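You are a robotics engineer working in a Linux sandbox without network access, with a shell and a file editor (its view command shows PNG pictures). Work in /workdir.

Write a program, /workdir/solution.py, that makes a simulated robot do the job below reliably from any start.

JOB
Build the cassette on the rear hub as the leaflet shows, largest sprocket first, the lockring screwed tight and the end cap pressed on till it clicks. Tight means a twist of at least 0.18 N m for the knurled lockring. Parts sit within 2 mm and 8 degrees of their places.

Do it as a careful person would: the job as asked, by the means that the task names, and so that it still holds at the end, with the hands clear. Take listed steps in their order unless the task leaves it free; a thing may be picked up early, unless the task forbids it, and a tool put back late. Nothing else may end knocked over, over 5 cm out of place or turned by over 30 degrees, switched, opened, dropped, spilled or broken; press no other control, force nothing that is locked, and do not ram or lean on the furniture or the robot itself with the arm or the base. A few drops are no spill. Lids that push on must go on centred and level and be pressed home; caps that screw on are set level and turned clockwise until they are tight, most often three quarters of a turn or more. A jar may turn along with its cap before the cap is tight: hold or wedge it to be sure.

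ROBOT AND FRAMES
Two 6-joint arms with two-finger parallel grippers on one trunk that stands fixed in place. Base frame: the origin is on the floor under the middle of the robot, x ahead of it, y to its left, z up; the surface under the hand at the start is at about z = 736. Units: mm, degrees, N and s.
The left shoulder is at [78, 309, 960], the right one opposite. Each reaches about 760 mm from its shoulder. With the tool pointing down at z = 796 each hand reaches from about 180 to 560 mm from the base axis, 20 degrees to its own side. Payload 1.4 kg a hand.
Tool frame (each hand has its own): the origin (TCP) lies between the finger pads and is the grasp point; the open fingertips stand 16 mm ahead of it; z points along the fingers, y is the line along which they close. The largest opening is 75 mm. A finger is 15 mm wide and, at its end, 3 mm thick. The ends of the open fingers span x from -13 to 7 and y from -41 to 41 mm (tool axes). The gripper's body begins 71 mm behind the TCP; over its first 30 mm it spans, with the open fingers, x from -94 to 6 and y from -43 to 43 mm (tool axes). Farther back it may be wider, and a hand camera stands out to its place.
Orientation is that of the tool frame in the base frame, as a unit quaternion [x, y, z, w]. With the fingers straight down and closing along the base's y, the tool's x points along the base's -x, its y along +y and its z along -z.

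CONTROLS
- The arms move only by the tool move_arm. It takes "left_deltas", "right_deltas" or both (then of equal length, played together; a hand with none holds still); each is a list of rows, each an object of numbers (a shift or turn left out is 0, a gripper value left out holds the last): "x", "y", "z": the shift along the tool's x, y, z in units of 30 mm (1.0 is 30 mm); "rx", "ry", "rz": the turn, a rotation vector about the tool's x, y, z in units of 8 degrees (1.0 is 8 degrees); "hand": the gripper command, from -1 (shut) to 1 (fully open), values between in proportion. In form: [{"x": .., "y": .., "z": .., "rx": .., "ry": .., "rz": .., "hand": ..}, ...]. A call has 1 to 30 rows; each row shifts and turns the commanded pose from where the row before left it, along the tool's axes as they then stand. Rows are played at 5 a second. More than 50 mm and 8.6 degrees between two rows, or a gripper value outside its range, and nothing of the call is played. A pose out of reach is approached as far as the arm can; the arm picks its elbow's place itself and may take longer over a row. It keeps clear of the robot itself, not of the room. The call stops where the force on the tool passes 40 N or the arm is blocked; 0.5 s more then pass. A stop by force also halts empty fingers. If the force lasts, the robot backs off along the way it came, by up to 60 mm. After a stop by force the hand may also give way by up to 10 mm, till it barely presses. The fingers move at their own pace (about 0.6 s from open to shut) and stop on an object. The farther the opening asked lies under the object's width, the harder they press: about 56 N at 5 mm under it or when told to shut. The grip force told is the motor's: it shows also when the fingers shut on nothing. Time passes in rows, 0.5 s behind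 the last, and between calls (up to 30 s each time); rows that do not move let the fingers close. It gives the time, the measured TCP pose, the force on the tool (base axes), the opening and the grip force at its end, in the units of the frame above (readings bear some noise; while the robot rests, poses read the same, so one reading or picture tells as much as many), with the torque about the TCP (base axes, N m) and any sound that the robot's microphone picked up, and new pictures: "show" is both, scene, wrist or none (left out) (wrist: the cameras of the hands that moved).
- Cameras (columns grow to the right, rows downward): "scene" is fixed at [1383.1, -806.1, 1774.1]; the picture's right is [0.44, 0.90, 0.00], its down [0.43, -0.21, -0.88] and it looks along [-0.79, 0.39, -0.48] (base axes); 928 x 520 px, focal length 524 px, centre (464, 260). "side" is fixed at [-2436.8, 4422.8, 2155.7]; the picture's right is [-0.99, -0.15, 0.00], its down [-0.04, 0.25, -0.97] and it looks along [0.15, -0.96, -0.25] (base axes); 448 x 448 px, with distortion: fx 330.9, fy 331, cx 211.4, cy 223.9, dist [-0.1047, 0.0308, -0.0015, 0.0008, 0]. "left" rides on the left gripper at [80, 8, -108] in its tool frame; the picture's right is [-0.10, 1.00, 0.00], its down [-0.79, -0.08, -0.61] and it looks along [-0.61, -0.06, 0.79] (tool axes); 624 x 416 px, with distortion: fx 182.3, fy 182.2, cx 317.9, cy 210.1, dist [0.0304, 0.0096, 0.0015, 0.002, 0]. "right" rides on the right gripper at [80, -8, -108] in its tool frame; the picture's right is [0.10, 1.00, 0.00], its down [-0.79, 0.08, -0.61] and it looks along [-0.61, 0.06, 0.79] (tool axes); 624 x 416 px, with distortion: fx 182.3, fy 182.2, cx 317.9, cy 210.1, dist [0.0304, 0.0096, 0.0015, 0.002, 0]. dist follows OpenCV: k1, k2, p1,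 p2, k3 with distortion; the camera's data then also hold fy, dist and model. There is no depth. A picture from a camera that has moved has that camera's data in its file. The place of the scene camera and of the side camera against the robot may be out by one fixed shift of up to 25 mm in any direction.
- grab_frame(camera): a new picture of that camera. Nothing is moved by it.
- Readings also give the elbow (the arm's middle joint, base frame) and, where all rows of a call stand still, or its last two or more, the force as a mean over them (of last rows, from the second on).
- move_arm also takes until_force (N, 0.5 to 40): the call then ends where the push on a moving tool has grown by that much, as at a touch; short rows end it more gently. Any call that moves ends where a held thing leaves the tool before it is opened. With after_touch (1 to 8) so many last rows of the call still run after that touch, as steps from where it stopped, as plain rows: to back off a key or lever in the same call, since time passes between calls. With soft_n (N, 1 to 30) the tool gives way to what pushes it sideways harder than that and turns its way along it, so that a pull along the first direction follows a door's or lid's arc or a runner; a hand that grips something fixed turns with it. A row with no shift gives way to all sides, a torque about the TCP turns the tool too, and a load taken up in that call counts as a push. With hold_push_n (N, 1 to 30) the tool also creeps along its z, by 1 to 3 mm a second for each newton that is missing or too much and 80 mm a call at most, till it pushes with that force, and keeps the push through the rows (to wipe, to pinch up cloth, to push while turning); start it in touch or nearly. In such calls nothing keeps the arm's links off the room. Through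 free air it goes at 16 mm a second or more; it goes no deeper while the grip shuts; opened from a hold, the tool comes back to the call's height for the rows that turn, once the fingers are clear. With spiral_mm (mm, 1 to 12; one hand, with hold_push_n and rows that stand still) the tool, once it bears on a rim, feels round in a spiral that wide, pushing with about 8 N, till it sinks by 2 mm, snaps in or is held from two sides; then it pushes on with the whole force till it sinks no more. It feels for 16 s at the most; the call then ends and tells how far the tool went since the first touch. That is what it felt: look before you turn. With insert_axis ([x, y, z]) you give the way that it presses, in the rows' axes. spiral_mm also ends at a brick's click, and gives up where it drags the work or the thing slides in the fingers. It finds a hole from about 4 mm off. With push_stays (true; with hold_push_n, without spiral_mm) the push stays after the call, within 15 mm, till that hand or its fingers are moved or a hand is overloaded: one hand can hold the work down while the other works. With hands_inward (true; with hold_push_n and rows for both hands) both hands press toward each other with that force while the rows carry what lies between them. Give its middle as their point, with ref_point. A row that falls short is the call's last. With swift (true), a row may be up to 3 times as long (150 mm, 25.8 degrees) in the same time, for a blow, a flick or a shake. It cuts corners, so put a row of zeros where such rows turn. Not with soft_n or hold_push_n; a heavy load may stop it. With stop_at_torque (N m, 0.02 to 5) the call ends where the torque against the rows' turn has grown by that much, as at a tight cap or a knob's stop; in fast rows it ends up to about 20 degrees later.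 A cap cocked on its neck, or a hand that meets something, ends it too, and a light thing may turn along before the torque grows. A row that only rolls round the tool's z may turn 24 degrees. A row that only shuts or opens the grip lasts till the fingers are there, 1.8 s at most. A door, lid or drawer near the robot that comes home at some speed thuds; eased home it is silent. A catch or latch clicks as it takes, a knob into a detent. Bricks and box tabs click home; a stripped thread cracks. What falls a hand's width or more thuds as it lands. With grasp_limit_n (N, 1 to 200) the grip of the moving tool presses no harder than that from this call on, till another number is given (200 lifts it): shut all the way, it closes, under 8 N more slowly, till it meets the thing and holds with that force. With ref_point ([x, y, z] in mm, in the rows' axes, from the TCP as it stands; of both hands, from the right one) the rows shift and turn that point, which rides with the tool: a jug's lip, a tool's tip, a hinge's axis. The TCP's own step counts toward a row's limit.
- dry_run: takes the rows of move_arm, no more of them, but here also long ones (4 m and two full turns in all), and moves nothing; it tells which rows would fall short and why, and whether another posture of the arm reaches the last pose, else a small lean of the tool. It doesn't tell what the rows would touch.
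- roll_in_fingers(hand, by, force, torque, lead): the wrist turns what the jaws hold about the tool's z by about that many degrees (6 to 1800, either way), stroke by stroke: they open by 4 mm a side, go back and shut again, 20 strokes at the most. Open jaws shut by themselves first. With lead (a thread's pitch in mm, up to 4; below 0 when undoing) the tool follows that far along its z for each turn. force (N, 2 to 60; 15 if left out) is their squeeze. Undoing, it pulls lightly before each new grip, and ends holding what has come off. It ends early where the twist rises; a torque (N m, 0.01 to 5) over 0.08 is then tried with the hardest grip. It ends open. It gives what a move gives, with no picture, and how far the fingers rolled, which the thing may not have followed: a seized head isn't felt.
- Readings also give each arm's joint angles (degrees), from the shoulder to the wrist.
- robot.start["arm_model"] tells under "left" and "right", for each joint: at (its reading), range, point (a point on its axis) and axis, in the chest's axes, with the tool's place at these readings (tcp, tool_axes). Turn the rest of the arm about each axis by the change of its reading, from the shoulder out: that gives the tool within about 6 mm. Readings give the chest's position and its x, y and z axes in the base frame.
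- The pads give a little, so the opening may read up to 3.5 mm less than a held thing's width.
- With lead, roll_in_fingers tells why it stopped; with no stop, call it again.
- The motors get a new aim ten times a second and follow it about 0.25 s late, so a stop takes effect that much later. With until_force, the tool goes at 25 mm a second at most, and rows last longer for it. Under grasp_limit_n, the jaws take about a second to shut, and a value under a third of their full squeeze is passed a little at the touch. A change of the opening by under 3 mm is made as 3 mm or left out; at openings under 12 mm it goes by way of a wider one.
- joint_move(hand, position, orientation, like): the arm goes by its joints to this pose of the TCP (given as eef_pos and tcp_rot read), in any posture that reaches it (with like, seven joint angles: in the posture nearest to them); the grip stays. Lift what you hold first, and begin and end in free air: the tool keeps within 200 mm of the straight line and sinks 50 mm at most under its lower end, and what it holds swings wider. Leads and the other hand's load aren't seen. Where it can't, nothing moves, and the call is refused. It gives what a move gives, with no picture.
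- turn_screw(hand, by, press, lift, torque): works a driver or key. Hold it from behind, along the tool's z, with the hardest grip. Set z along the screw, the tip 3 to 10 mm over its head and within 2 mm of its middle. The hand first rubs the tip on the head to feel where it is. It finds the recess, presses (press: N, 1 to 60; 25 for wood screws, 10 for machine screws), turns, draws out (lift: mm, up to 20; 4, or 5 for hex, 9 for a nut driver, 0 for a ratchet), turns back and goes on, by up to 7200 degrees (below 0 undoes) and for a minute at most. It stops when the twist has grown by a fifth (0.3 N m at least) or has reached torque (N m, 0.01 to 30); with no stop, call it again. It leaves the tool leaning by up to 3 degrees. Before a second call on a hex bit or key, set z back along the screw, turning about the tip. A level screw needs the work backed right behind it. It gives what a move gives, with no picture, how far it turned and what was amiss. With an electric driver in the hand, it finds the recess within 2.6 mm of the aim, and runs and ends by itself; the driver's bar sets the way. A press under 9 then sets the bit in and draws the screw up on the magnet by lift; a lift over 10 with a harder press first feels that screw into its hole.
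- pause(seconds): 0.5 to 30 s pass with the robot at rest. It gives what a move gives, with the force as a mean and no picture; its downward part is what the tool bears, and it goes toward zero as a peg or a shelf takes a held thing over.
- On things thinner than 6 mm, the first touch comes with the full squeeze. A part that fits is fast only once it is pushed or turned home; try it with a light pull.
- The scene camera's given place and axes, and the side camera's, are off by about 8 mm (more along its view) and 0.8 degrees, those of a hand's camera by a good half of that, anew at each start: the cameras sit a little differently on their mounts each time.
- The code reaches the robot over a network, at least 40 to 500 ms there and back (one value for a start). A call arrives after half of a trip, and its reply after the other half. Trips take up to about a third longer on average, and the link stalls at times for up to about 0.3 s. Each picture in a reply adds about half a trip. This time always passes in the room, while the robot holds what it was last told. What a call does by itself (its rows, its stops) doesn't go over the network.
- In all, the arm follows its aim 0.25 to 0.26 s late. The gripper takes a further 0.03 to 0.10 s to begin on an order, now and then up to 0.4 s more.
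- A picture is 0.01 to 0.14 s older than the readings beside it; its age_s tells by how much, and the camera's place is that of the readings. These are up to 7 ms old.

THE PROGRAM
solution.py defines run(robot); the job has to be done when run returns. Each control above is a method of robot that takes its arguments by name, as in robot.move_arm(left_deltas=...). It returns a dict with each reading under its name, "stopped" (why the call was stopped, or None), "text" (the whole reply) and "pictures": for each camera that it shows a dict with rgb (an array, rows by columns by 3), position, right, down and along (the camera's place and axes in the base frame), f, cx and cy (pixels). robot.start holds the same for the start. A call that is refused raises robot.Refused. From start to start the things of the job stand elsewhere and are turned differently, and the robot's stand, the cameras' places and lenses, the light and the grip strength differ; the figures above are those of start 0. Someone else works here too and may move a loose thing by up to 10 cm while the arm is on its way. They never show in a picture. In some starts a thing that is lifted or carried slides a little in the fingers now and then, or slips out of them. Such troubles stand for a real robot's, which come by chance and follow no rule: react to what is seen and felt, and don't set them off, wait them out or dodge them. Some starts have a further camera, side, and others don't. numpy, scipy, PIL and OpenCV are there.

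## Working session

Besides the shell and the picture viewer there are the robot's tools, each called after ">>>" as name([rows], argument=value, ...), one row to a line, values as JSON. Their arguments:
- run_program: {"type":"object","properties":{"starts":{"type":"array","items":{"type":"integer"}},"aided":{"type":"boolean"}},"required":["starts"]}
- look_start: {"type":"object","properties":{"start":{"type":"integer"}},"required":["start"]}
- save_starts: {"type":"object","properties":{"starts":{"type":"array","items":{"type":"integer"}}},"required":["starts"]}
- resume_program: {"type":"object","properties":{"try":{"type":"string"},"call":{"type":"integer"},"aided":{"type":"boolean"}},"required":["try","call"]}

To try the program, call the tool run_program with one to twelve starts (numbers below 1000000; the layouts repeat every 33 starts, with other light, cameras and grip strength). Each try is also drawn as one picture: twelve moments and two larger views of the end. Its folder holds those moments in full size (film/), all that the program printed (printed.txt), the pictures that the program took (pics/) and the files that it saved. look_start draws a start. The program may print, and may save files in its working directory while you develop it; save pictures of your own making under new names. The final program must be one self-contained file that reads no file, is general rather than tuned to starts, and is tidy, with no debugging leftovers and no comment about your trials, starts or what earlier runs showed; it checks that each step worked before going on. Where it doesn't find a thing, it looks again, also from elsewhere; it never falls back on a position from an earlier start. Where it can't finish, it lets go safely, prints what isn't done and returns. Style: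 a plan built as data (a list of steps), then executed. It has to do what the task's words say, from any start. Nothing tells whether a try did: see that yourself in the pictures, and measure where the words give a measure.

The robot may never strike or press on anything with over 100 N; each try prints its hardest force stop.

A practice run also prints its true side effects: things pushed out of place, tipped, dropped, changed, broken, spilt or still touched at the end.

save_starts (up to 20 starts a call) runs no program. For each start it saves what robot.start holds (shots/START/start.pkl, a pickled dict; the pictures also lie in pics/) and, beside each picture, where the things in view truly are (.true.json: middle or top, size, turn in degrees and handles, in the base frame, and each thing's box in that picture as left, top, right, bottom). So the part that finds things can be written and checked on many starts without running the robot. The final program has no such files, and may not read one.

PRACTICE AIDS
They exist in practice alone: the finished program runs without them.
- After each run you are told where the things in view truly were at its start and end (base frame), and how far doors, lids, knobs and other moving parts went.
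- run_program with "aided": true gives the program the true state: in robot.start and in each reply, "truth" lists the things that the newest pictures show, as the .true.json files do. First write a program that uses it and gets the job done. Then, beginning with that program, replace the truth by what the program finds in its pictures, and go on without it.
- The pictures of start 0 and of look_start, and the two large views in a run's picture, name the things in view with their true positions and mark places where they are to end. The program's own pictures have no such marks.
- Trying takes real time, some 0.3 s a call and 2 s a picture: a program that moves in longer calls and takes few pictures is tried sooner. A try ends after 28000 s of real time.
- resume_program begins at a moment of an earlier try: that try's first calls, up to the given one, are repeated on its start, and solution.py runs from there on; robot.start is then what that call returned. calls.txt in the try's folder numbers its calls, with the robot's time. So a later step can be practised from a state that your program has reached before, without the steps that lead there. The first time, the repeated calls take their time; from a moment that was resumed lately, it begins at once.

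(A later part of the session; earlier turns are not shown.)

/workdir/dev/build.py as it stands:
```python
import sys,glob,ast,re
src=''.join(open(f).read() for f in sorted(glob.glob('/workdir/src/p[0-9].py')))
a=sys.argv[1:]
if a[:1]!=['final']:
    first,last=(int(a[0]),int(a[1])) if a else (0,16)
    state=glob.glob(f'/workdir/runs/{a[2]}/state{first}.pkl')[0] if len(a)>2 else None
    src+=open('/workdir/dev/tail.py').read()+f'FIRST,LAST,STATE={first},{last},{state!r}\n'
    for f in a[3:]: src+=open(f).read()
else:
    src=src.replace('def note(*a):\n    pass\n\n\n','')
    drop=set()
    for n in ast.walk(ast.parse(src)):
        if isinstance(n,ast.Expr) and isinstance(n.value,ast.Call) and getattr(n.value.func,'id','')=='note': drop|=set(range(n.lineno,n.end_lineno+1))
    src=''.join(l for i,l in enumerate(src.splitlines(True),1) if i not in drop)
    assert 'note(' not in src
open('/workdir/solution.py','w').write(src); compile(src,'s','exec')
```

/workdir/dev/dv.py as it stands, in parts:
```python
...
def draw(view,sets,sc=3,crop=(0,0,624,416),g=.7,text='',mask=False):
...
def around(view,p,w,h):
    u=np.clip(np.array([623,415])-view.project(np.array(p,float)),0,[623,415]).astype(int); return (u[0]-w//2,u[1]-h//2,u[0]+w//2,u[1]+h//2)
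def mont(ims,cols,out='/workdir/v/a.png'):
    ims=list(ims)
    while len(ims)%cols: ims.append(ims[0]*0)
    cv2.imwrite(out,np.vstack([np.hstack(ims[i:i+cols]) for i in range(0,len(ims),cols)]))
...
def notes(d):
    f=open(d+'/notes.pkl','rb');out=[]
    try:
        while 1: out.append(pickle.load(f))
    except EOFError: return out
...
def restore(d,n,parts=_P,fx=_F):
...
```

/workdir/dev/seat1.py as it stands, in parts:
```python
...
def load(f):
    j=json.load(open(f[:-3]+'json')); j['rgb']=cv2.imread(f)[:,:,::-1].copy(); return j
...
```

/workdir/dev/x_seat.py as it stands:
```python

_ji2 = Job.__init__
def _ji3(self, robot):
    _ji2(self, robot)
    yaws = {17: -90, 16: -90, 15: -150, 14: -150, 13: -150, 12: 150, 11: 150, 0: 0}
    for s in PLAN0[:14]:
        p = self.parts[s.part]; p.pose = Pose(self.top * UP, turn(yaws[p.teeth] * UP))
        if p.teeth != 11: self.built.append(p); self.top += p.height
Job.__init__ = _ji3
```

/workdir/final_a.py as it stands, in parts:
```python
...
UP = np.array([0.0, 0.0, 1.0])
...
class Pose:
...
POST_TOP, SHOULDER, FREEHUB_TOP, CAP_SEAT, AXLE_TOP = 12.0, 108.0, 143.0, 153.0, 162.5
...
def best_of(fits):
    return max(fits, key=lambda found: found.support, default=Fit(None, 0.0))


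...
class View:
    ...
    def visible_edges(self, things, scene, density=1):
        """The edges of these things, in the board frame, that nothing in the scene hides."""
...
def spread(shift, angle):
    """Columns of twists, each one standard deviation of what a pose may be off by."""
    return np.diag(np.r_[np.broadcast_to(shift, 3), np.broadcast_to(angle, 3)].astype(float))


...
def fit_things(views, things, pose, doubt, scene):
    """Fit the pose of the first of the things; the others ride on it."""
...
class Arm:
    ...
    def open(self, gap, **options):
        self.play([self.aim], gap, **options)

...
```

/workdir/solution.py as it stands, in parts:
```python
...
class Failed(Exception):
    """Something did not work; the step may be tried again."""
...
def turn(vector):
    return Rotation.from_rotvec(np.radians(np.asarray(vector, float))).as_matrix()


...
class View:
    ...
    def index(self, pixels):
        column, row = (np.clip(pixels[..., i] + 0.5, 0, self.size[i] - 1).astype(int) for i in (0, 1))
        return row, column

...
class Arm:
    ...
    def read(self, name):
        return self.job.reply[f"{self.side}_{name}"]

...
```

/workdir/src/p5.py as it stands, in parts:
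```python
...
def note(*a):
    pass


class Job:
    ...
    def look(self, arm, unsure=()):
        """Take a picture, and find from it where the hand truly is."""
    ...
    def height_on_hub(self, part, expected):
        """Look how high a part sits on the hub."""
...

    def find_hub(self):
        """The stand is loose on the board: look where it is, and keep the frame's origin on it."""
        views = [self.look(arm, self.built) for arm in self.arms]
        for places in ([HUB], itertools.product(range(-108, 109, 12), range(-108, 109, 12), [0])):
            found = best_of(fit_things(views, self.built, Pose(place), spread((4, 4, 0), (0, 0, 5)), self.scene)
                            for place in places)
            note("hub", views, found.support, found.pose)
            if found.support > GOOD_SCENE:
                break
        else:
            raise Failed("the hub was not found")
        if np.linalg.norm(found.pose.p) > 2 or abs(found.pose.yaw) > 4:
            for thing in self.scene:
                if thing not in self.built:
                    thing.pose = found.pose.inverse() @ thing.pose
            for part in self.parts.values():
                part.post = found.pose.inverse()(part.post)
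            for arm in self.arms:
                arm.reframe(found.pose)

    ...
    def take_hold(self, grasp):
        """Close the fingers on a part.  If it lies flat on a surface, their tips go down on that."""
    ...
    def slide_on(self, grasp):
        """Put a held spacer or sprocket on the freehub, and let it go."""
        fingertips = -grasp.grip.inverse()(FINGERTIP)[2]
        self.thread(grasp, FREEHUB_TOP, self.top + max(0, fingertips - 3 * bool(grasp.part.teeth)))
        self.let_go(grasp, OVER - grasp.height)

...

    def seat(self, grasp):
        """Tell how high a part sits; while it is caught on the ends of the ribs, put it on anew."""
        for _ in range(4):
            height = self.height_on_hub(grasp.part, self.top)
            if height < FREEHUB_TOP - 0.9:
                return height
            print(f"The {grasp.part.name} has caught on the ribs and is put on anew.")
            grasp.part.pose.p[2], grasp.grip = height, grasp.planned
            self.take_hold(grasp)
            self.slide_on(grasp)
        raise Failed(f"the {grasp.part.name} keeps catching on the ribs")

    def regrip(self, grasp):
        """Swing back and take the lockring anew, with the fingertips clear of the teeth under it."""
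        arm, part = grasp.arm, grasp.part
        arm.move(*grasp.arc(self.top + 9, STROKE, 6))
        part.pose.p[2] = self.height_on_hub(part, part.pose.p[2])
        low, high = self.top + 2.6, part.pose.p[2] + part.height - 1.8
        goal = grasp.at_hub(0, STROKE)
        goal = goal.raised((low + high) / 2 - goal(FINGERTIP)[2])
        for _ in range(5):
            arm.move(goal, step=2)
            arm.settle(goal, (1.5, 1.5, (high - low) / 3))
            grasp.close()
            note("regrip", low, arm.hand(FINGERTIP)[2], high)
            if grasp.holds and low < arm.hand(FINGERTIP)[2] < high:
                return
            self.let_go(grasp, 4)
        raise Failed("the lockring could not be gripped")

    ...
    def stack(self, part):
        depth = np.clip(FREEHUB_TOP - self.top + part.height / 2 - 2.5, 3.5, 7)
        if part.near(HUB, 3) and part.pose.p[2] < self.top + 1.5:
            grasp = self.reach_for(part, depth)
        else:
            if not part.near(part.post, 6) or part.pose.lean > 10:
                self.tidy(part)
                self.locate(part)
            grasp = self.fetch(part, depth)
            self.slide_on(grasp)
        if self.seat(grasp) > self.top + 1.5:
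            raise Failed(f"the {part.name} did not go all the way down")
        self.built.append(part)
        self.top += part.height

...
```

View /tmp/a.png

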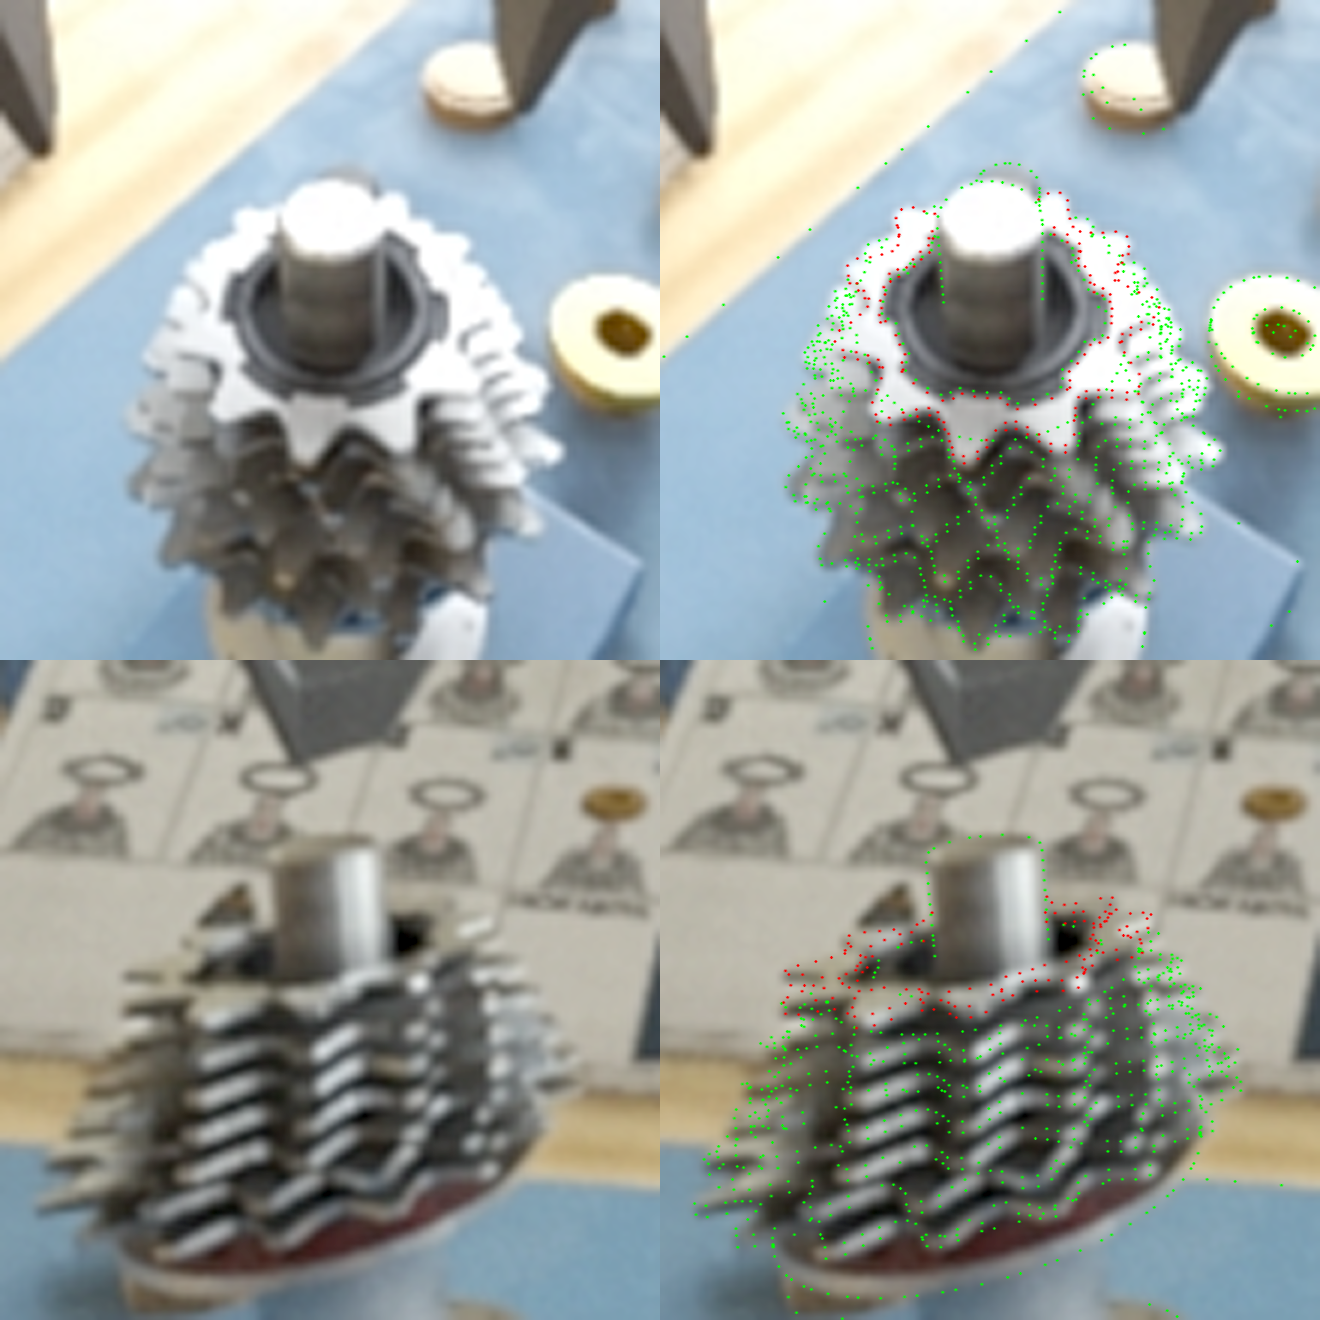

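```bash
cd /workdir/dev && cat > seat3.py <<'E'
from dv import *
sys.path.insert(0,'/workdir')
cv2.setNumThreads(1)
def ev(tag,vs,p,scene,quiet=False):
    t=bool(p.teeth)
    A=fit_things(vs,[p],p.pose,spread((0.3,0.3,2),(0.3,0.3,t)),scene)
    B=fit_things(vs,[p],Pose(FREEHUB_TOP*UP,p.pose.R),spread((1.3,1.3,0.4),(1.5,1.5,3*t)),scene)
    best=best_of([A,B])
    if not quiet or B.support>A.support-0.05: print(tag,p.name,'A %.2f %.3f'%(A.pose.p[2]-p.pose.p[2],A.support),'B',B.pose-p.pose,'%.3f'%B.support,'d %.3f'%(B.support-A.support),'CAUGHT' if best.pose.p[2]>FREEHUB_TOP-0.9 else '',flush=True)
for f in sorted(glob.glob('/tmp/seat_0*.pkl')):
    vs,scene,p=pickle.load(open(f,'rb')); ev(f[10:-4],vs,p,scene)
for d in sorted(glob.glob('/workdir/runs/033*')+glob.glob('/workdir/runs/04[69]*')+glob.glob('/workdir/runs/05*')):
    for n in notes(d):
        if n['tag']=='seated' and n['part'] not in('lockring','end cap'):
            ev(d[14:],*restore(d,n),quiet=n['part']!='sprocket 11')
E
OMP_NUM_THREADS=1 python seat3.py
```

```text
045_start331 sprocket 11 A -0.02 0.696 B [ 0.03 -0.33  0.04 -0.09 -0.31 -0.19] 0.696 d -0.000 
045_start342 sprocket 11 A -0.22 0.639 B [ 0.43 -0.31 -0.26 -0.36  0.62 -0.5 ] 0.640 d 0.001 
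045_start348 sprocket 11 A -0.20 0.681 B [ 0.17 -0.44 -0.25 -0.45  0.67 -0.21] 0.684 d 0.003 
045_start349 sprocket 11 A -0.28 0.662 B [-0.13 -0.2  -0.31 -0.65  1.57  0.03] 0.660 d -0.003 
045_start350 sprocket 11 A -0.23 0.691 B [ 0.15 -0.42 -0.17 -0.49  0.26 -0.14] 0.695 d 0.004 
045_start352 sprocket 11 A -0.14 0.649 B [ 0.31 -0.13 -0.09 -0.3   0.39  0.27] 0.644 d -0.005 
045_start355 sprocket 11 A 0.01 0.706 B [ 0.25  0.17  0.04  0.06 -0.4  -0.13] 0.707 d 0.001 
045_start356 sprocket 11 A -0.05 0.686 B [-0.22  0.32 -0.08 -0.45  0.78  0.03] 0.690 d 0.004 
045_start357 sprocket 11 A -0.35 0.644 B [ 0.04  0.13 -0.36 -0.36  0.41  0.31] 0.642 d -0.002 
045_start359 sprocket 11 A -0.18 0.677 B [ 0.33  0.01 -0.23  0.25  1.41 -0.06] 0.686 d 0.009 
045_start361 sprocket 11 A -0.21 0.684 B [-0.02 -0.32 -0.16 -0.3  -0.19 -0.18] 0.687 d 0.004 
045_start362 sprocket 11 A -0.23 0.678 B [ 0.05 -0.04 -0.27 -0.62  0.81 -0.26] 0.675 d -0.002 
047_start5003 sprocket 11 A 1.13 0.643 B [-1.13  0.87  1.36 -2.19 -1.01 -0.29] 0.674 d 0.031 CAUGHT
047_start5006 sprocket 11 A -0.18 0.736 B [ 0.   -0.02 -0.16 -0.21  0.09  0.12] 0.735 d -0.001 
047_start5009 sprocket 11 A -0.35 0.675 B [ 0.48 -0.16 -0.37 -0.78  0.32  0.69] 0.674 d -0.000 
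047_start5012 sprocket 11 A -0.07 0.729 B [-0.19 -0.14 -0.06 -0.5   0.09  0.36] 0.726 d -0.004 
047_start5015 sprocket 11 A -0.06 0.716 B [-0.11  0.07 -0.02 -0.05 -0.46 -0.09] 0.720 d 0.003 
047_start5018 sprocket 11 A -0.08 0.659 B [ 0.22  0.22 -0.07  0.03  0.73  0.56] 0.657 d -0.002 
047_start5021 sprocket 11 A -0.22 0.726 B [-0.25  0.03 -0.22 -0.45  0.49 -0.11] 0.729 d 0.003 
047_start5024 sprocket 11 A -0.32 0.634 B [ 0.28 -0.   -0.31 -0.08  0.38  0.41] 0.631 d -0.003 
047_start5027 sprocket 11 A -0.16 0.661 B [-0.12 -0.07 -0.09 -0.08  0.49 -0.02] 0.662 d 0.001 
047_start5030 sprocket 11 A -0.08 0.684 B [ 0.24  0.15 -0.05 -0.18 -0.36  0.09] 0.685 d 0.001 
033_start300 thin spacer 6 A 0.34 0.586 B [-0.34 -0.24  3.37  1.51  7.56 -0.01] 0.553 d -0.033 
033_start300 sprocket 11 A -0.02 0.648 B [ 0.   -0.1   0.02 -0.66  0.03 -0.05] 0.650 d 0.002 
033_start301 sprocket 11 A -0.10 0.654 B [-0.2  -0.02 -0.1   0.05  0.29 -0.14] 0.651 d -0.002 
033_start302 sprocket 11 A -0.31 0.701 B [ 0.07 -0.2  -0.3  -0.    0.68  0.33] 0.702 d 0.002 
033_start303 sprocket 11 A -0.21 0.655 B [-0.08 -0.17 -0.21 -0.32  0.9  -0.51] 0.655 d 0.000 
033_start305 sprocket 11 A -0.23 0.624 B [ 0.28  0.07 -0.17  0.16  0.23  0.04] 0.628 d 0.004 
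033_start306 thin spacer 6 A -0.05 0.646 B [-1.43 -0.61  2.32 -4.68  3.46  0.06] 0.614 d -0.032 
033_start306 sprocket 11 A -0.27 0.700 B [-0.02 -0.23 -0.31 -0.13  1.13 -0.25] 0.701 d 0.001 
033_start307 sprocket 11 A -0.10 0.686 B [ 0.41  0.1  -0.08 -0.81 -0.55 -0.64] 0.688 d 0.002 
033_start308 thin spacer 6 A -0.03 0.608 B [-2.32 -2.03  2.64 -1.55  2.19  0.02] 0.607 d -0.001 
033_start308 sprocket 11 A -0.39 0.658 B [ 0.18 -0.02 -0.42 -0.49  0.8  -0.36] 0.660 d 0.003 
033_start311 sprocket 11 A -0.18 0.710 B [ 0.22 -0.06 -0.1  -0.28 -0.03  0.41] 0.717 d 0.007 
033_start312 sprocket 11 A -0.28 0.691 B [ 0.01  0.29 -0.26 -0.04  0.37  0.17] 0.688 d -0.003 
033_start313 thin spacer 6 A -0.22 0.630 B [-1.12 -0.57  2.46 -5.9   3.99 -0.09] 0.625 d -0.005 
033_start313 sprocket 11 A -0.23 0.670 B [-0.04 -0.14 -0.25 -0.36  0.59 -0.54] 0.676 d 0.006 
033_start314 sprocket 11 A -0.10 0.667 B [-0.04 -0.4  -0.1  -0.67  0.63 -0.56] 0.662 d -0.005 
046_start331 sprocket 11 A 0.13 0.696 B [ 0.22 -0.42  0.12 -0.25 -0.01 -0.64] 0.695 d -0.002 
046_start348 thin spacer 6 A -1.41 0.651 B [-0.69 -0.75  1.18 -0.12  3.05  0.06] 0.601 d -0.049 
046_start348 sprocket 11 A -0.31 0.690 B [ 0.5  -0.44 -0.36 -0.59  0.62 -0.62] 0.699 d 0.009 
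046_start349 thin spacer 6 A 0.30 0.610 B [-3.01 -0.81  3.31  4.18  3.17  0.13] 0.586 d -0.025 
046_start349 sprocket 11 A -0.24 0.648 B [ 0.19 -0.31 -0.27 -0.76  0.97  0.09] 0.653 d 0.005 
046_start350 sprocket 11 A -0.12 0.679 B [-0.16 -0.11 -0.12 -0.31  0.38 -0.09] 0.683 d 0.003 
046_start352 sprocket 11 A -0.26 0.656 B [ 0.24  0.02 -0.13 -0.35  0.16 -0.04] 0.653 d -0.004 
046_start357 sprocket 11 A -0.26 0.642 B [-0.01  0.14 -0.25 -0.32  0.34  0.07] 0.646 d 0.004 
046_start361 thin spacer 6 A -0.49 0.663 B [-1.86 -2.14  2.02 -1.47  1.89  0.01] 0.626 d -0.037 
046_start361 sprocket 11 A -0.16 0.690 B [-0.13 -0.25 -0.1  -0.47 -0.23 -0.83] 0.694 d 0.004 
049_start5003 sprocket 11 A -2.84 0.539 B [-1.38 -0.   -0.12 -0.59  1.39 -0.3 ] 0.515 d -0.024 
050_start5003 sprocket 11 A -0.54 0.585 B [-1.18  1.26  1.63 -1.64 -0.92  0.17] 0.636 d 0.051 CAUGHT
```

```bash
cd /workdir && python - <<'E'
f='src/p5.py'; s=open(f).read()
a=s.index('    def seat(self, grasp):'); b=s.index('    def regrip(self, grasp):')
s=s[:a]+'''    def reseat(self, grasp):
        """Put the topmost sprocket on anew, for as long as it is caught on the ribs."""
        for _ in range(4):
            if not self.caught(grasp.part):
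                return
            print(f"The {grasp.part.name} has caught on the ribs and is put on anew.")
            grasp.grip = grasp.planned
            self.take_hold(grasp)
            self.slide_on(grasp)
        raise Failed(f"the {grasp.part.name} keeps catching on the ribs")

'''+s[b:]
old='''        if self.seat(grasp) > self.top + 1.5:
'''
assert old in s
s=s.replace(old,'''        if self.top + part.height > FREEHUB_TOP:
            self.reseat(grasp)
        if self.height_on_hub(part, self.top) > self.top + 1.5:
''')
a=s.index('    def find_hub(self):')
s=s[:a]+'''    def caught(self, part):
        """Look whether the topmost sprocket rests on the ends of the ribs, just over its seat."""
        part.pose = Pose(self.top * UP, turn(part.pose.yaw * UP))
        views = [self.look(arm, [part]) for arm in self.arms]
        on_ribs = Pose(FREEHUB_TOP * UP, part.pose.R)
        part.pose = fit_things(views, [part], on_ribs, spread((1.3, 1.3, 0.4), (1.5, 1.5, 3)), self.scene).pose
        note("seated", part, views, "caught?", part.pose - on_ribs)
        return part.pose.p[2] > self.top + 0.5

'''+s[a:]
open(f,'w').write(s)
E
cd dev && python build.py 13 14 && cat x_seat.py >> ../solution.py
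```

```text
(no output)
```

>>> resume_program(try="047_start5003", call=475, aided=true)

```text
start 5003: the program ran to its end; ended at 1200 s after 310 calls; force stops 0; side effects: none; picture: runs/051_start5003/film.png
truly, at the start (base frame, mm): thick spacer middle [468.0, -167.0, 763.0], turned -86.0 degrees; seventeen tooth sprocket middle [533.0, 324.0, 762.0], turned -55.0 degrees; thin spacer middle [367.0, -94.0, 762.0], turned -86.0 degrees; sixteen tooth sprocket middle [341.0, 310.0, 762.0], turned -78.0 degrees; thin spacer middle [373.0, -174.0, 762.0], turned -86.0 degrees; fifteen tooth sprocket middle [444.0, 228.0, 762.0], turned -101.0 degrees; thin spacer middle [379.0, -254.0, 762.0], turned -86.0 degrees; fourteen tooth sprocket middle [355.0, 131.0, 762.0], turned -124.0 degrees; thin spacer middle [474.0, -247.0, 762.0], turned -86.0 degrees; thirteen tooth sprocket middle [546.0, 145.0, 762.0], turned -147.0 degrees; thin spacer middle [568.0, -239.0, 762.0], turned -86.0 degrees; twelve tooth sprocket middle [437.0, 317.0, 762.0], turned -170.0 degrees; thin spacer middle [562.0, -160.0, 762.0], turned -86.0 degrees; eleven tooth sprocket middle [348.0, 220.0, 762.0], turned 167.0 degrees; knurled lockring middle [462.0, -87.0, 763.0], turned 4.0 degrees; axle end cap middle [556.0, -80.0, 764.0], turned 4.0 degrees
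truly, at the end (base frame, mm): seventeen tooth sprocket middle [463.0, 28.0, 862.0], turned -86.0 degrees; sixteen tooth sprocket middle [463.0, 29.0, 867.0], turned -86.0 degrees; thin spacer middle [463.0, 28.0, 889.0], turned -71.0 degrees; fifteen tooth sprocket middle [463.0, 28.0, 872.0], turned -145.0 degrees; fourteen tooth sprocket middle [463.0, 28.0, 876.0], turned -146.0 degrees; thin spacer middle [463.0, 28.0, 884.0], turned -51.0 degrees; thirteen tooth sprocket middle [463.0, 28.0, 881.0], turned -146.0 degrees; twelve tooth sprocket middle [463.0, 28.0, 886.0], turned 155.0 degrees; eleven tooth sprocket middle [463.0, 28.0, 891.0], turned -146.0 degrees; knurled lockring middle [462.0, -87.0, 763.0], turned 4.0 degrees; axle end cap middle [556.0, -80.0, 764.0], turned 4.0 degrees; freehub stand middle [463.0, 28.0, 830.0], turned -86.0 degrees; cassette kit board middle [453.0, 28.0, 761.0], turned -86.0 degrees; folded blue t-shirt middle [672.0, -425.0, 789.0], turned -86.0 degrees; folded blue t-shirt middle [673.0, -424.0, 768.0], turned -84.0 degrees; cassette leaflet middle [752.0, 176.0, 869.0], turned -85.0 degrees
The sprocket 11 has caught on the ribs and is put on anew.
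sprocket 11, attempt 1: the sprocket 11 does not go on
The sprocket 11 has caught on the ribs and is put on anew.
sprocket 11, attempt 2: stopped in row 1 (left hand): the held thing left the tool; the commanded pose is now the measured one
The cassette is built, the lockring is tight and the end cap has clicked on.
```

```bash
cd /workdir && cp final_a.py solution.py; d=$(ls -d runs/*_start5003 | tail -1); grep -v -E "^look" $d/log.txt | cut -c1-200 | tail -n +10 | head -90
```

```text
== step 13 sprocket 11 after call 10 cpu 2
grasp sprocket 11 left tilt 15
watch 239.48
   c11 t735 r 5r  p[426.6 -108.4 952.1] F[-3.7 -2.4 -0.6] M[-0.02, -0.01, 0.06] g19.7/0  
   c12 t737 l 9r  p[460.4 34.2 950.0] F[-5.9 1.7 -2.6] M[-0.01, -0.04, 0.07] g58.1/0  
seated sprocket 11 (#6,#7) caught? [-1.1 1.1 0.0 -1.9 -0.4 -0.1] elev[462,29,892]/154/2
   c15 t741 l 3r  p[453.0 35.3 949.3] F[4.4 -3.0 2.0] M[0.02, 0.02, 0.04] g58.1/0  
onpost sprocket 11 (#8) 0.72 [-0.1 -0.0 0.0 0.0 0.0 -0.1]
   c17 t744 l 5r  p[453.6 36.0 916.8] F[3.3 -2.6 0.8] M[0.03, 0.03, 0.03] g58.1/0  
   c19 t746 l 1r  p[453.6 36.0 916.7] F[3.3 -2.9 0.2] M[0.0, 0.01, 0.04] g58.1/0  
   c20 t747 l 1r  p[453.5 36.1 917.0] F[4.4 -2.7 1.0] M[0.01, 0.03, 0.01] g58.1/0  
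   c21 t748 l 1r  p[453.2 35.5 916.8] F[0.4 -0.5 -1.5] M[0.06, -0.01, 0.03] g58.1/0  
   c22 t750 l 3r  p[454.3 34.6 910.3] F[3.0 -2.6 1.0] M[0.02, 0.03, 0.01] g58.1/0  
   c23 t751 l 1r  p[453.5 34.9 908.5] F[4.2 -2.3 0.7] M[0.06, 0.05, 0.02] g58.1/0  
   c24 t753 l 1r {'grasp_limit_n': 200} p[452.8 34.4 908.2] F[3.5 -3.1 0.9] M[0.01, 0.04, -0.01] g46.2/42  
closed 46.20 48.34 42.50 [-0.3 1.1 -0.2 -0.1 0.1 0.1]
   c26 t755 l 1r  p[453.7 31.6 914.2] F[-6.1 4.0 -1.3] M[-0.03, 0.01, -0.02] g46.2/42  
   c27 t756 l 1r  p[454.5 31.5 912.7] F[-4.9 4.6 -1.8] M[-0.03, -0.04, -0.07] g46.2/42  
   c28 t758 l 1r  p[454.3 31.8 912.6] F[0.5 0.4 0.9] M[-0.04, 0.01, -0.04] g46.2/42  
   c29 t759 l 1r  p[453.7 32.5 911.5] F[-5.0 2.3 -1.0] M[-0.03, 0.0, 0.04] g46.2/42  
held sprocket 11 (#11,#12) (0.57,0.44,0.58,0.44) 0 [1.6 -1.9 148.6 -0.4 0.2] 5.49 slip [-2.5 0.0 -0.8 -1.5 -0.1 -5.4]
   c32 t762 l 1r  p[451.8 35.2 907.4] F[3.7 -2.7 0.9] M[0.02, 0.04, 0.04] g46.2/42  
   c33 t763 l 1r  p[451.7 35.3 907.3] F[5.1 -3.7 1.0] M[-0.01, 0.05, 0.05] g46.2/42  
   c34 t764 l 1r  p[452.7 35.4 908.9] F[-2.3 2.9 -1.4] M[0.02, -0.04, 0.02] g46.2/42  
   c35 t766 l 1r  p[451.6 35.6 907.6] F[5.4 -3.5 1.2] M[0.05, 0.01, 0.02] g46.2/42  
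held sprocket 11 (#13,#14) (0.63,0.52,0.64,0.63) 0 [-0.7 1.2 144.0 0.4 0.1] -0.13 slip [-2.4 -0.0 -1.0 0.0 -0.0 0.1]
   c38 t769 l 1r  p[452.0 35.5 908.0] F[0.0 0.3 -0.6] M[-0.01, 0.04, 0.02] g46.2/42  
   c39 t770 l 1r  p[453.1 35.3 909.4] F[-0.6 0.7 -1.8] M[0.02, -0.04, -0.01] g46.2/43  
   c40 t771 l 1r  p[453.1 35.3 909.5] F[-1.2 0.5 -2.6] M[-0.01, -0.02, 0.01] g46.2/42  
   c41 t772 l 1r  p[453.3 34.2 910.7] F[-2.7 1.7 -1.7] M[-0.01, -0.03, 0.0] g46.2/43  
held sprocket 11 (#15,#16) (0.59,0.49,0.59,0.59) 0 [1.4 -0.6 147.2 -0.1 -0.4] -0.06 slip [-2.5 0.0 -0.7 -0.0 0.0 -0.1]
   c44 t776 l 4r  p[451.4 34.7 906.2] F[4.6 -1.9 3.1] M[0.03, 0.06, -0.01] g46.2/42  
held sprocket 11 (#17,#18) (0.59,0.50,0.59,0.59) 0 [-0.9 0.2 143.1 -0.1 -0.1] -0.03 slip [-2.3 0.0 -1.2 -0.0 -0.0 -0.1]
entry 0 [-0.9 0.2 143.1] 0.16 141.60
   c47 t779 l 1r  p[451.5 34.8 906.0] F[1.3 0.1 1.7] M[0.02, 0.02, 0.0] g46.2/42  
held sprocket 11 (#19,#20) (0.57,0.48,0.57,0.56) 0 [-0.9 0.2 143.1 -0.1 -0.1] -0.01 slip [-2.3 0.0 -1.2 -0.0 -0.0 -0.0]
entry 0 [-0.9 0.2 143.1] 0.16 141.60
   c50 t786 l 19r  p[452.9 33.4 906.3] F[4.6 -4.1 3.2] M[0.05, -0.01, 0.05] g46.2/42  
held sprocket 11 (#21,#22) (0.55,0.52,0.58,0.44) 0 [-0.5 -3.0 143.4 -0.6 0.2] -0.20 slip [-2.6 0.0 -1.1 0.1 0.0 0.3]
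entry 12 [-0.5 -3.0 143.4] 0.64 141.60
   c53 t790 l 3r  p[452.6 34.1 911.5] F[-2.3 1.6 -1.8] M[-0.03, 0.01, 0.01] g46.2/42  
   c54 t791 l 1r  p[451.4 35.6 909.4] F[3.8 -3.2 1.1] M[-0.01, 0.03, -0.02] g46.2/42  
   c55 t792 l 1r  p[451.2 36.1 908.9] F[5.2 -2.1 0.1] M[-0.01, 0.03, 0.0] g46.2/42  
   c56 t794 l 1r  p[451.8 36.7 908.7] F[0.5 -1.1 -0.3] M[0.01, 0.02, -0.01] g46.2/42  
   c57 t795 l 1r  p[451.9 36.6 908.6] F[-0.3 -0.2 -0.6] M[-0.01, 0.04, -0.01] g46.2/42  
held sprocket 11 (#23,#24) (0.54,0.51,0.55,0.52) 0 [-1.3 -0.3 144.5 -0.0 0.6] -0.37 slip [-3.1 -0.0 -0.1 0.1 0.0 0.2]
   c60 t798 l 1r  p[453.1 36.4 909.6] F[-2.0 1.5 -2.0] M[-0.02, 0.03, -0.04] g46.2/42  
   c61 t799 l 1r  p[453.1 36.4 909.7] F[-1.2 0.1 -1.3] M[-0.03, 0.06, -0.07] g46.2/42  
   c62 t800 l 1r  p[453.1 36.4 909.7] F[-0.9 0.2 -1.6] M[-0.01, 0.04, -0.04] g46.2/42  
   c63 t802 l 1r  p[453.1 36.4 909.7] F[0.0 0.5 -1.5] M[-0.01, 0.0, -0.02] g46.2/42  
held sprocket 11 (#25,#26) (0.54,0.52,0.60,0.58) 3 [-0.2 -0.3 145.7 2.3 2.2] 0.13 slip [-2.8 -0.1 -0.1 -0.0 3.4 -0.3]
   c66 t806 l 4r  p[453.4 37.2 905.7] F[3.9 -3.5 4.7] M[0.02, 0.07, -0.04] g46.2/42  
held sprocket 11 (#27,#28) (0.57,0.50,0.58,0.51) 0 [-0.4 0.5 143.3 0.2 0.1] 0.95 slip [-2.1 0.0 -1.2 -0.2 -0.0 -0.7]
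entry 0 [-0.4 0.5 143.3] 0.22 141.60
   c69 t809 l 2r  p[453.7 37.1 905.8] F[3.5 -3.5 3.1] M[0.04, 0.02, 0.07] g46.2/42  
held sprocket 11 (#29,#30) (0.58,0.50,0.58,0.58) 0 [-0.2 0.4 143.2 -0.0 -0.1] 0.36 slip [-2.0 0.0 -1.3 -0.0 -0.0 -0.1]
entry 0 [-0.2 0.4 143.2] 0.06 141.60
   c72 t816 l 19r  p[453.4 36.7 905.3] F[-4.0 2.3 0.3] M[-0.04, -0.01, 0.01] g46.2/42  
held sprocket 11 (#31,#32) (0.60,0.51,0.60,0.57) 0 [-0.0 0.3 143.1 0.2 0.3] 0.25 slip [-2.1 -0.0 -1.1 0.0 0.0 0.1]
entry 12 [-0.0 0.3 143.1] 0.30 141.60
   c75 t819 l 1r  p[454.1 35.5 909.8] F[-3.1 1.7 -2.4] M[-0.03, -0.06, 0.0] g46.2/42  
   c76 t820 l 1r  p[453.8 36.1 909.2] F[1.7 -1.7 0.0] M[0.0, 0.03, 0.01] g46.2/42  
   c77 t821 l 1r  p[452.7 36.8 907.5] F[3.2 -2.7 1.0] M[0.04, 0.04, 0.06] g46.2/42  
   c78 t823 l 1r  p[453.0 36.7 907.4] F[-0.1 -1.5 0.3] M[0.03, 0.03, 0.03] g46.2/42  
held sprocket 11 (#33,#34) (0.58,0.52,0.58,0.52) 0 [0.9 1.0 144.2 0.5 0.0] 0.18 slip [-2.4 -0.0 -0.6 -0.1 0.0 -0.2]
   c81 t826 l 1r  p[452.7 37.1 908.0] F[3.8 -3.0 0.8] M[0.03, 0.04, 0.02] g46.2/43  
   c82 t827 l 1r  p[452.7 36.7 908.4] F[0.9 -0.9 -1.3] M[0.05, 0.01, -0.01] g46.2/42  
   c83 t828 l 1r  p[452.7 36.7 908.4] F[1.3 -1.0 -1.4] M[0.03, -0.02, 0.05] g46.2/42  
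   c84 t829 l 1r  p[452.2 36.1 908.1] F[0.7 0.5 -2.0] M[0.03, 0.01, -0.03] g46.2/43  
held sprocket 11 (#35,#36) (0.55,0.52,0.55,0.54) 0 [0.4 0.9 144.5 0.3 -0.1] 0.33 slip [-2.4 -0.0 -0.4 -0.1 0.0 -0.2]
   c87 t833 l 1r  p[452.4 35.5 909.7] F[-1.0 0.1 -2.3] M[0.02, -0.02, 0.0] g46.2/43  
   c88 t834 l 1r  p[452.4 35.4 909.8] F[-0.9 1.3 -0.8] M[0.02, 0.0, 0.0] g46.2/42  
held sprocket 11 (#37,#38) (0.60,0.51,0.60,0.61) 0 [0.6 0.3 146.4 0.0 -0.3] -0.42 slip [-2.4 0.0 -0.6 0.1 -0.0 0.4]
   c91 t838 l 4r  p[451.9 34.7 907.4] F[-5.4 3.6 -0.7] M[-0.03, 0.0, 0.0] g46.2/42  
held sprocket 11 (#39,#40) (0.58,0.50,0.58,0.57) 0 [-0.1 -1.4 144.7 -0.3 -0.3] -3.01 slip [-2.5 -0.0 -0.6 0.0 -0.0 0.0]
entry 0 [-0.1 -1.4 144.7] 0.40 141.60
   c94 t841 l 2r  p[451.9 36.2 905.9] F[4.4 -3.3 2.5] M[0.05, -0.01, 0.05] g46.2/43  
held sprocket 11 (#41,#42) (0.58,0.49,0.59,0.49) 0 [-1.3 -0.6 143.4 -0.3 -0.3] -3.22 slip [-2.2 -0.0 -1.3 0.0 0.0 0.0]
entry 0 [-1.3 -0.6 143.4] 0.46 141.60
   c97 t848 l 20r  p[453.7 36.2 905.8] F[-0.1 -0.2 2.1] M[0.05, 0.0, 0.05] g46.2/42  
held sprocket 11 (#43,#44) (0.56,0.49,0.58,0.57) 0 [0.2 -0.9 143.2 -0.5 -0.4] -3.08 slip [-1.9 -0.0 -1.0 -0.1 -0.0 -0.2]
entry 12 [0.2 -0.9 143.2] 0.63 141.60
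   c100 t852 l 3r  p[453.5 35.4 910.9] F[3.7 -2.3 0.4] M[0.02, 0.0, -0.06] g46.2/42  
   c101 t853 l 1r  p[452.8 36.5 909.2] F[2.9 -2.2 0.2] M[0.0, 0.03, -0.02] g46.2/42  
held sprocket 11 (#45,#46) (0.59,0.49,0.59,0.59) 0 [0.1 -0.1 145.9 -0.2 0.1] -0.45 slip [-2.4 -0.0 -0.7 -0.0 -0.0 -0.1]
   c104 t857 l 4r  p[452.3 35.5 905.9] F[-5.1 2.7 -0.5] M[-0.06, 0.01, -0.04] g46.2/42  
held sprocket 11 (#47,#48) (0.60,0.50,0.60,0.55) 0 [0.5 0.2 143.3 -0.4 0.1] 2.50 slip [-2.4 -0.0 -0.7 0.1 0.0 0.2]
entry 0 [0.5 0.2 143.3] 0.38 141.60
   c107 t860 l 1r  p[451.5 35.1 905.4] F[-0.1 0.0 2.0] M[0.0, -0.05, -0.06] g46.2/43  
held sprocket 11 (#49,#50) (0.61,0.51,0.61,0.59) 0 [-0.3 0.5 143.1 -0.2 -0.2] 2.70 slip [-2.2 -0.0 -1.0 0.0 0.0 0.1]
```

```bash
cd /workdir/dev && grep -v -E "^look|^   c" ../runs/051_start5003/log.txt | cut -c1-170 | tail -n +48 | head -90; cat > seat4.py <<'E'
from dv import *
d='/workdir/runs/051_start5003'
ims=[]
for n in notes(d):
    if n['tag']=='held' and n['views'][0][0] in (11,15,19,31,49):
        vs,p,scene=restore(d,n)
        fs=[fit_things(vs,[p],p.pose+np.array([0,0,0,0,0,y]),spread((1,1,1),(2,2,3)),scene) for y in (-16,-8,0,8,16)]
        f=best_of(fs); print(n['views'][0][0],p.pose-Pose(R=turn(150*UP)),f.pose-Pose(R=turn(150*UP)),f.support)
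        for v in vs:
            others=[t for t in scene if t is not p]
            ims.append(draw(v,[],4,around(v,[0,0,142],96,64),text=str(v.id),g=1))
            ims.append(draw(v,[(v.visible_edges([p],scene),(0,0,255))],4,around(v,[0,0,142],96,64),g=1))
mont(ims,4,'/tmp/a.png')
E
python seat4.py
```

```text
entry 0 [0.6 -0.4 143.8] 0.48 141.60
held sprocket 11 (#59,#60) (0.56,0.48,0.59,0.57) 0 [0.1 -1.1 143.2 -0.3 -0.4] -5.59 slip [-2.3 -0.0 -0.5 -0.1 0.0 -0.2]
entry 0 [0.1 -1.1 143.2] 0.56 141.60
held sprocket 11 (#61,#62) (0.55,0.48,0.56,0.55) 0 [0.1 -1.1 143.4 -0.5 0.0] -6.39 slip [-2.0 0.0 -1.1 0.0 0.0 0.1]
entry 12 [0.1 -1.1 143.4] 0.51 141.60
!! Failed('the sprocket 11 does not go on')
!! the sprocket 11 does not go on
hub (#65,#66) 0.55 [ 0.22  0.07  0.    0.    0.   -3.44] elev[463,27,892]/149/3
stray sprocket 11 (#67,#68) [0.0 0.0 156.6] (0.61,0.61,0.61,0.65) [0.3 -1.3 143.1] 2.11
stray sprocket 11 (#69,#70) [0.3 -1.3 143.1] (0.60,0.60,0.60,0.65) [0.3 -1.4 142.9] 2.14
grasp sprocket 11 left tilt 15
watch 239.48
seated sprocket 11 (#71,#72) caught? [0.5 -1.4 -0.1 2.2 -0.7 -0.2] elev[463,27,892]/149/3
onpost sprocket 11 (#73) 0.73 [-0.2 0.1 0.0 0.0 -0.0 0.2]
closed 46.20 48.34 42.90 [-0.4 0.8 1.3 -0.2 -0.2 -0.3]
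!! Failed('stopped in row 1 (left hand): the held thing left the tool; the commanded pose is now the measured one')
!! stopped in row 1 (left hand): the held thing left the tool; the commanded pose is now the measured one
hub (#78,#79) 0.53 [ 0.24  0.12  0.    0.    0.   -0.67] elev[464,37,892]/-160/7
stray sprocket 11 (#80,#81) [0.0 0.0 156.6] (0.54,0.54,0.54,0.54) [1.3 8.4 142.1] 7.60
stray sprocket 11 (#82,#83) [1.5 8.5 142.0] (0.54,0.54,0.54,0.65) [1.4 8.5 142.1] 7.50
grasp sprocket 11 left tilt 15
onpost sprocket 11 (#84) 0.72 [-0.1 -0.1 0.0 0.0 0.0 0.0]
closed 46.20 48.34 43.10 [0.4 -0.6 -0.3 -0.0 -0.1 -0.1]
route [40.0 155.0 40.0 155.0]
held sprocket 11 (#87,#88) (0.74,0.76,0.77,0.73) 1 [92.7 108.6 40.9 0.0 2.2] 28.91 slip [-0.2 0.0 -0.1 0.1 2.2 0.4]
held sprocket 11 (#89,#90) (0.75,0.74,0.75,0.67) 0 [90.0 109.4 25.2 -0.1 0.4] -29.67 slip [-0.2 -0.0 -0.0 -0.0 -0.0 -0.1]
stray sprocket 11 (#91,#92) [93.1 109.7 0.0] (0.64,0.64,0.72,0.77) [92.9 109.2 12.0] 0.12
stray sprocket 11 (#93,#94) [92.8 109.2 12.1] (0.65,0.65,0.72,0.77) [92.8 109.1 12.0] 0.43
grasp sprocket 11 left tilt 15
route [40.0 110.0 40.0 110.0]
watch 239.76
onpost sprocket 11 (#95) 0.76 [0.1 -0.1 0.0 0.0 -0.0 0.1]
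closed 46.40 48.34 44.30 [-0.7 0.1 -2.1 0.2 0.0 -0.1]
closed 46.40 48.34 51.10 [-0.4 0.1 0.2 0.3 -0.1 -0.0]
held sprocket 11 (#99,#100) (0.67,0.66,0.66,0.51) 0 [0.5 -4.5 188.5 -0.4 -0.3] -1.35 slip [-0.1 0.0 0.0 0.2 -0.0 0.9]
hubseen 0.61 [0.0 -0.0 0.0]
held sprocket 11 (#101,#102) (0.67,0.68,0.68,0.50) 0 [-1.3 -0.9 144.7 0.1 0.3] -0.38 slip [-0.3 0.0 0.3 0.0 -0.0 0.0]
held sprocket 11 (#103,#104) (0.67,0.67,0.67,0.66) 0 [0.9 0.1 146.4 0.2 -0.2] 0.44 slip [-0.3 0.0 0.3 -0.0 0.0 -0.2]
held sprocket 11 (#105,#106) (0.67,0.68,0.68,0.67) 0 [-0.8 1.5 144.8 0.1 0.2] 0.36 slip [-0.3 -0.0 0.2 -0.1 0.0 -0.2]
held sprocket 11 (#107,#108) (0.65,0.66,0.66,0.65) 0 [-0.1 0.9 142.7 -0.1 -0.1] -0.01 slip [-0.3 -0.0 0.5 0.1 -0.0 0.2]
entry 0 [-0.1 0.9 142.7] 0.19 141.60
held sprocket 11 (#109,#110) (0.64,0.66,0.66,0.66) 0 [-0.1 0.9 142.7 -0.1 -0.1] -0.01 slip [-0.4 0.0 0.6 0.0 -0.0 0.0]
entry 0 [-0.1 0.9 142.7] 0.20 141.60
held sprocket 11 (#111,#112) (0.66,0.66,0.66,0.50) 0 [1.9 -0.8 143.4 -0.4 -0.3] 0.08 slip [-0.3 -0.0 0.2 0.1 -0.0 0.3]
entry 12 [1.9 -0.8 143.4] 0.52 141.60
held sprocket 11 (#113,#114) (0.67,0.67,0.67,0.64) 0 [-0.5 0.7 144.4 0.2 0.1] 0.03 slip [-0.4 0.0 0.1 -0.0 0.0 -0.0]
held sprocket 11 (#115,#116) (0.66,0.66,0.66,0.66) 0 [0.1 0.2 145.5 0.0 -0.1] 0.07 slip [-0.4 -0.0 0.2 -0.0 0.0 -0.0]
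held sprocket 11 (#117,#118) (0.66,0.66,0.67,0.66) 0 [0.1 -0.4 141.3 -0.0 -0.2] -0.03 slip [-0.4 0.0 0.3 0.0 -0.0 0.0]
entry 0 [0.1 -0.4 141.3] 0.22 141.60
seated sprocket 11 (#119,#120) caught? [-0.0 -0.3 -1.6 -1.2 0.2 -0.4] elev[463,28,891]/-146/0
seated sprocket 11 (#121,#122) 0.65 [-0.1 -0.2 -0.2 -0.3 -0.0 0.2] elev[463,28,891]/-146/0
11 [  1.6   -1.92 148.58  -0.4    0.22   5.49] [  1.6   -1.84 148.61   1.39  -2.58   6.69] 0.6135716492711829
15 [  1.36  -0.58 147.19  -0.06  -0.41  -0.06] [  1.25  -0.45 147.24   2.15  -2.35   0.73] 0.6237772369963716
19 [ -0.88   0.21 143.09  -0.09  -0.13  -0.01] [ -1.04   0.34 143.16   1.74  -1.35   0.36] 0.5745693378523207
31 [ -0.03   0.29 143.11   0.16   0.26   0.25] [  0.14   0.07 143.06   0.65  -3.77   0.55] 0.6195055291308881
49 [ -0.27   0.53 143.14  -0.2   -0.16   2.7 ] [ -0.09   0.33 143.11   0.63  -3.57   3.4 ] 0.644586028296594
```

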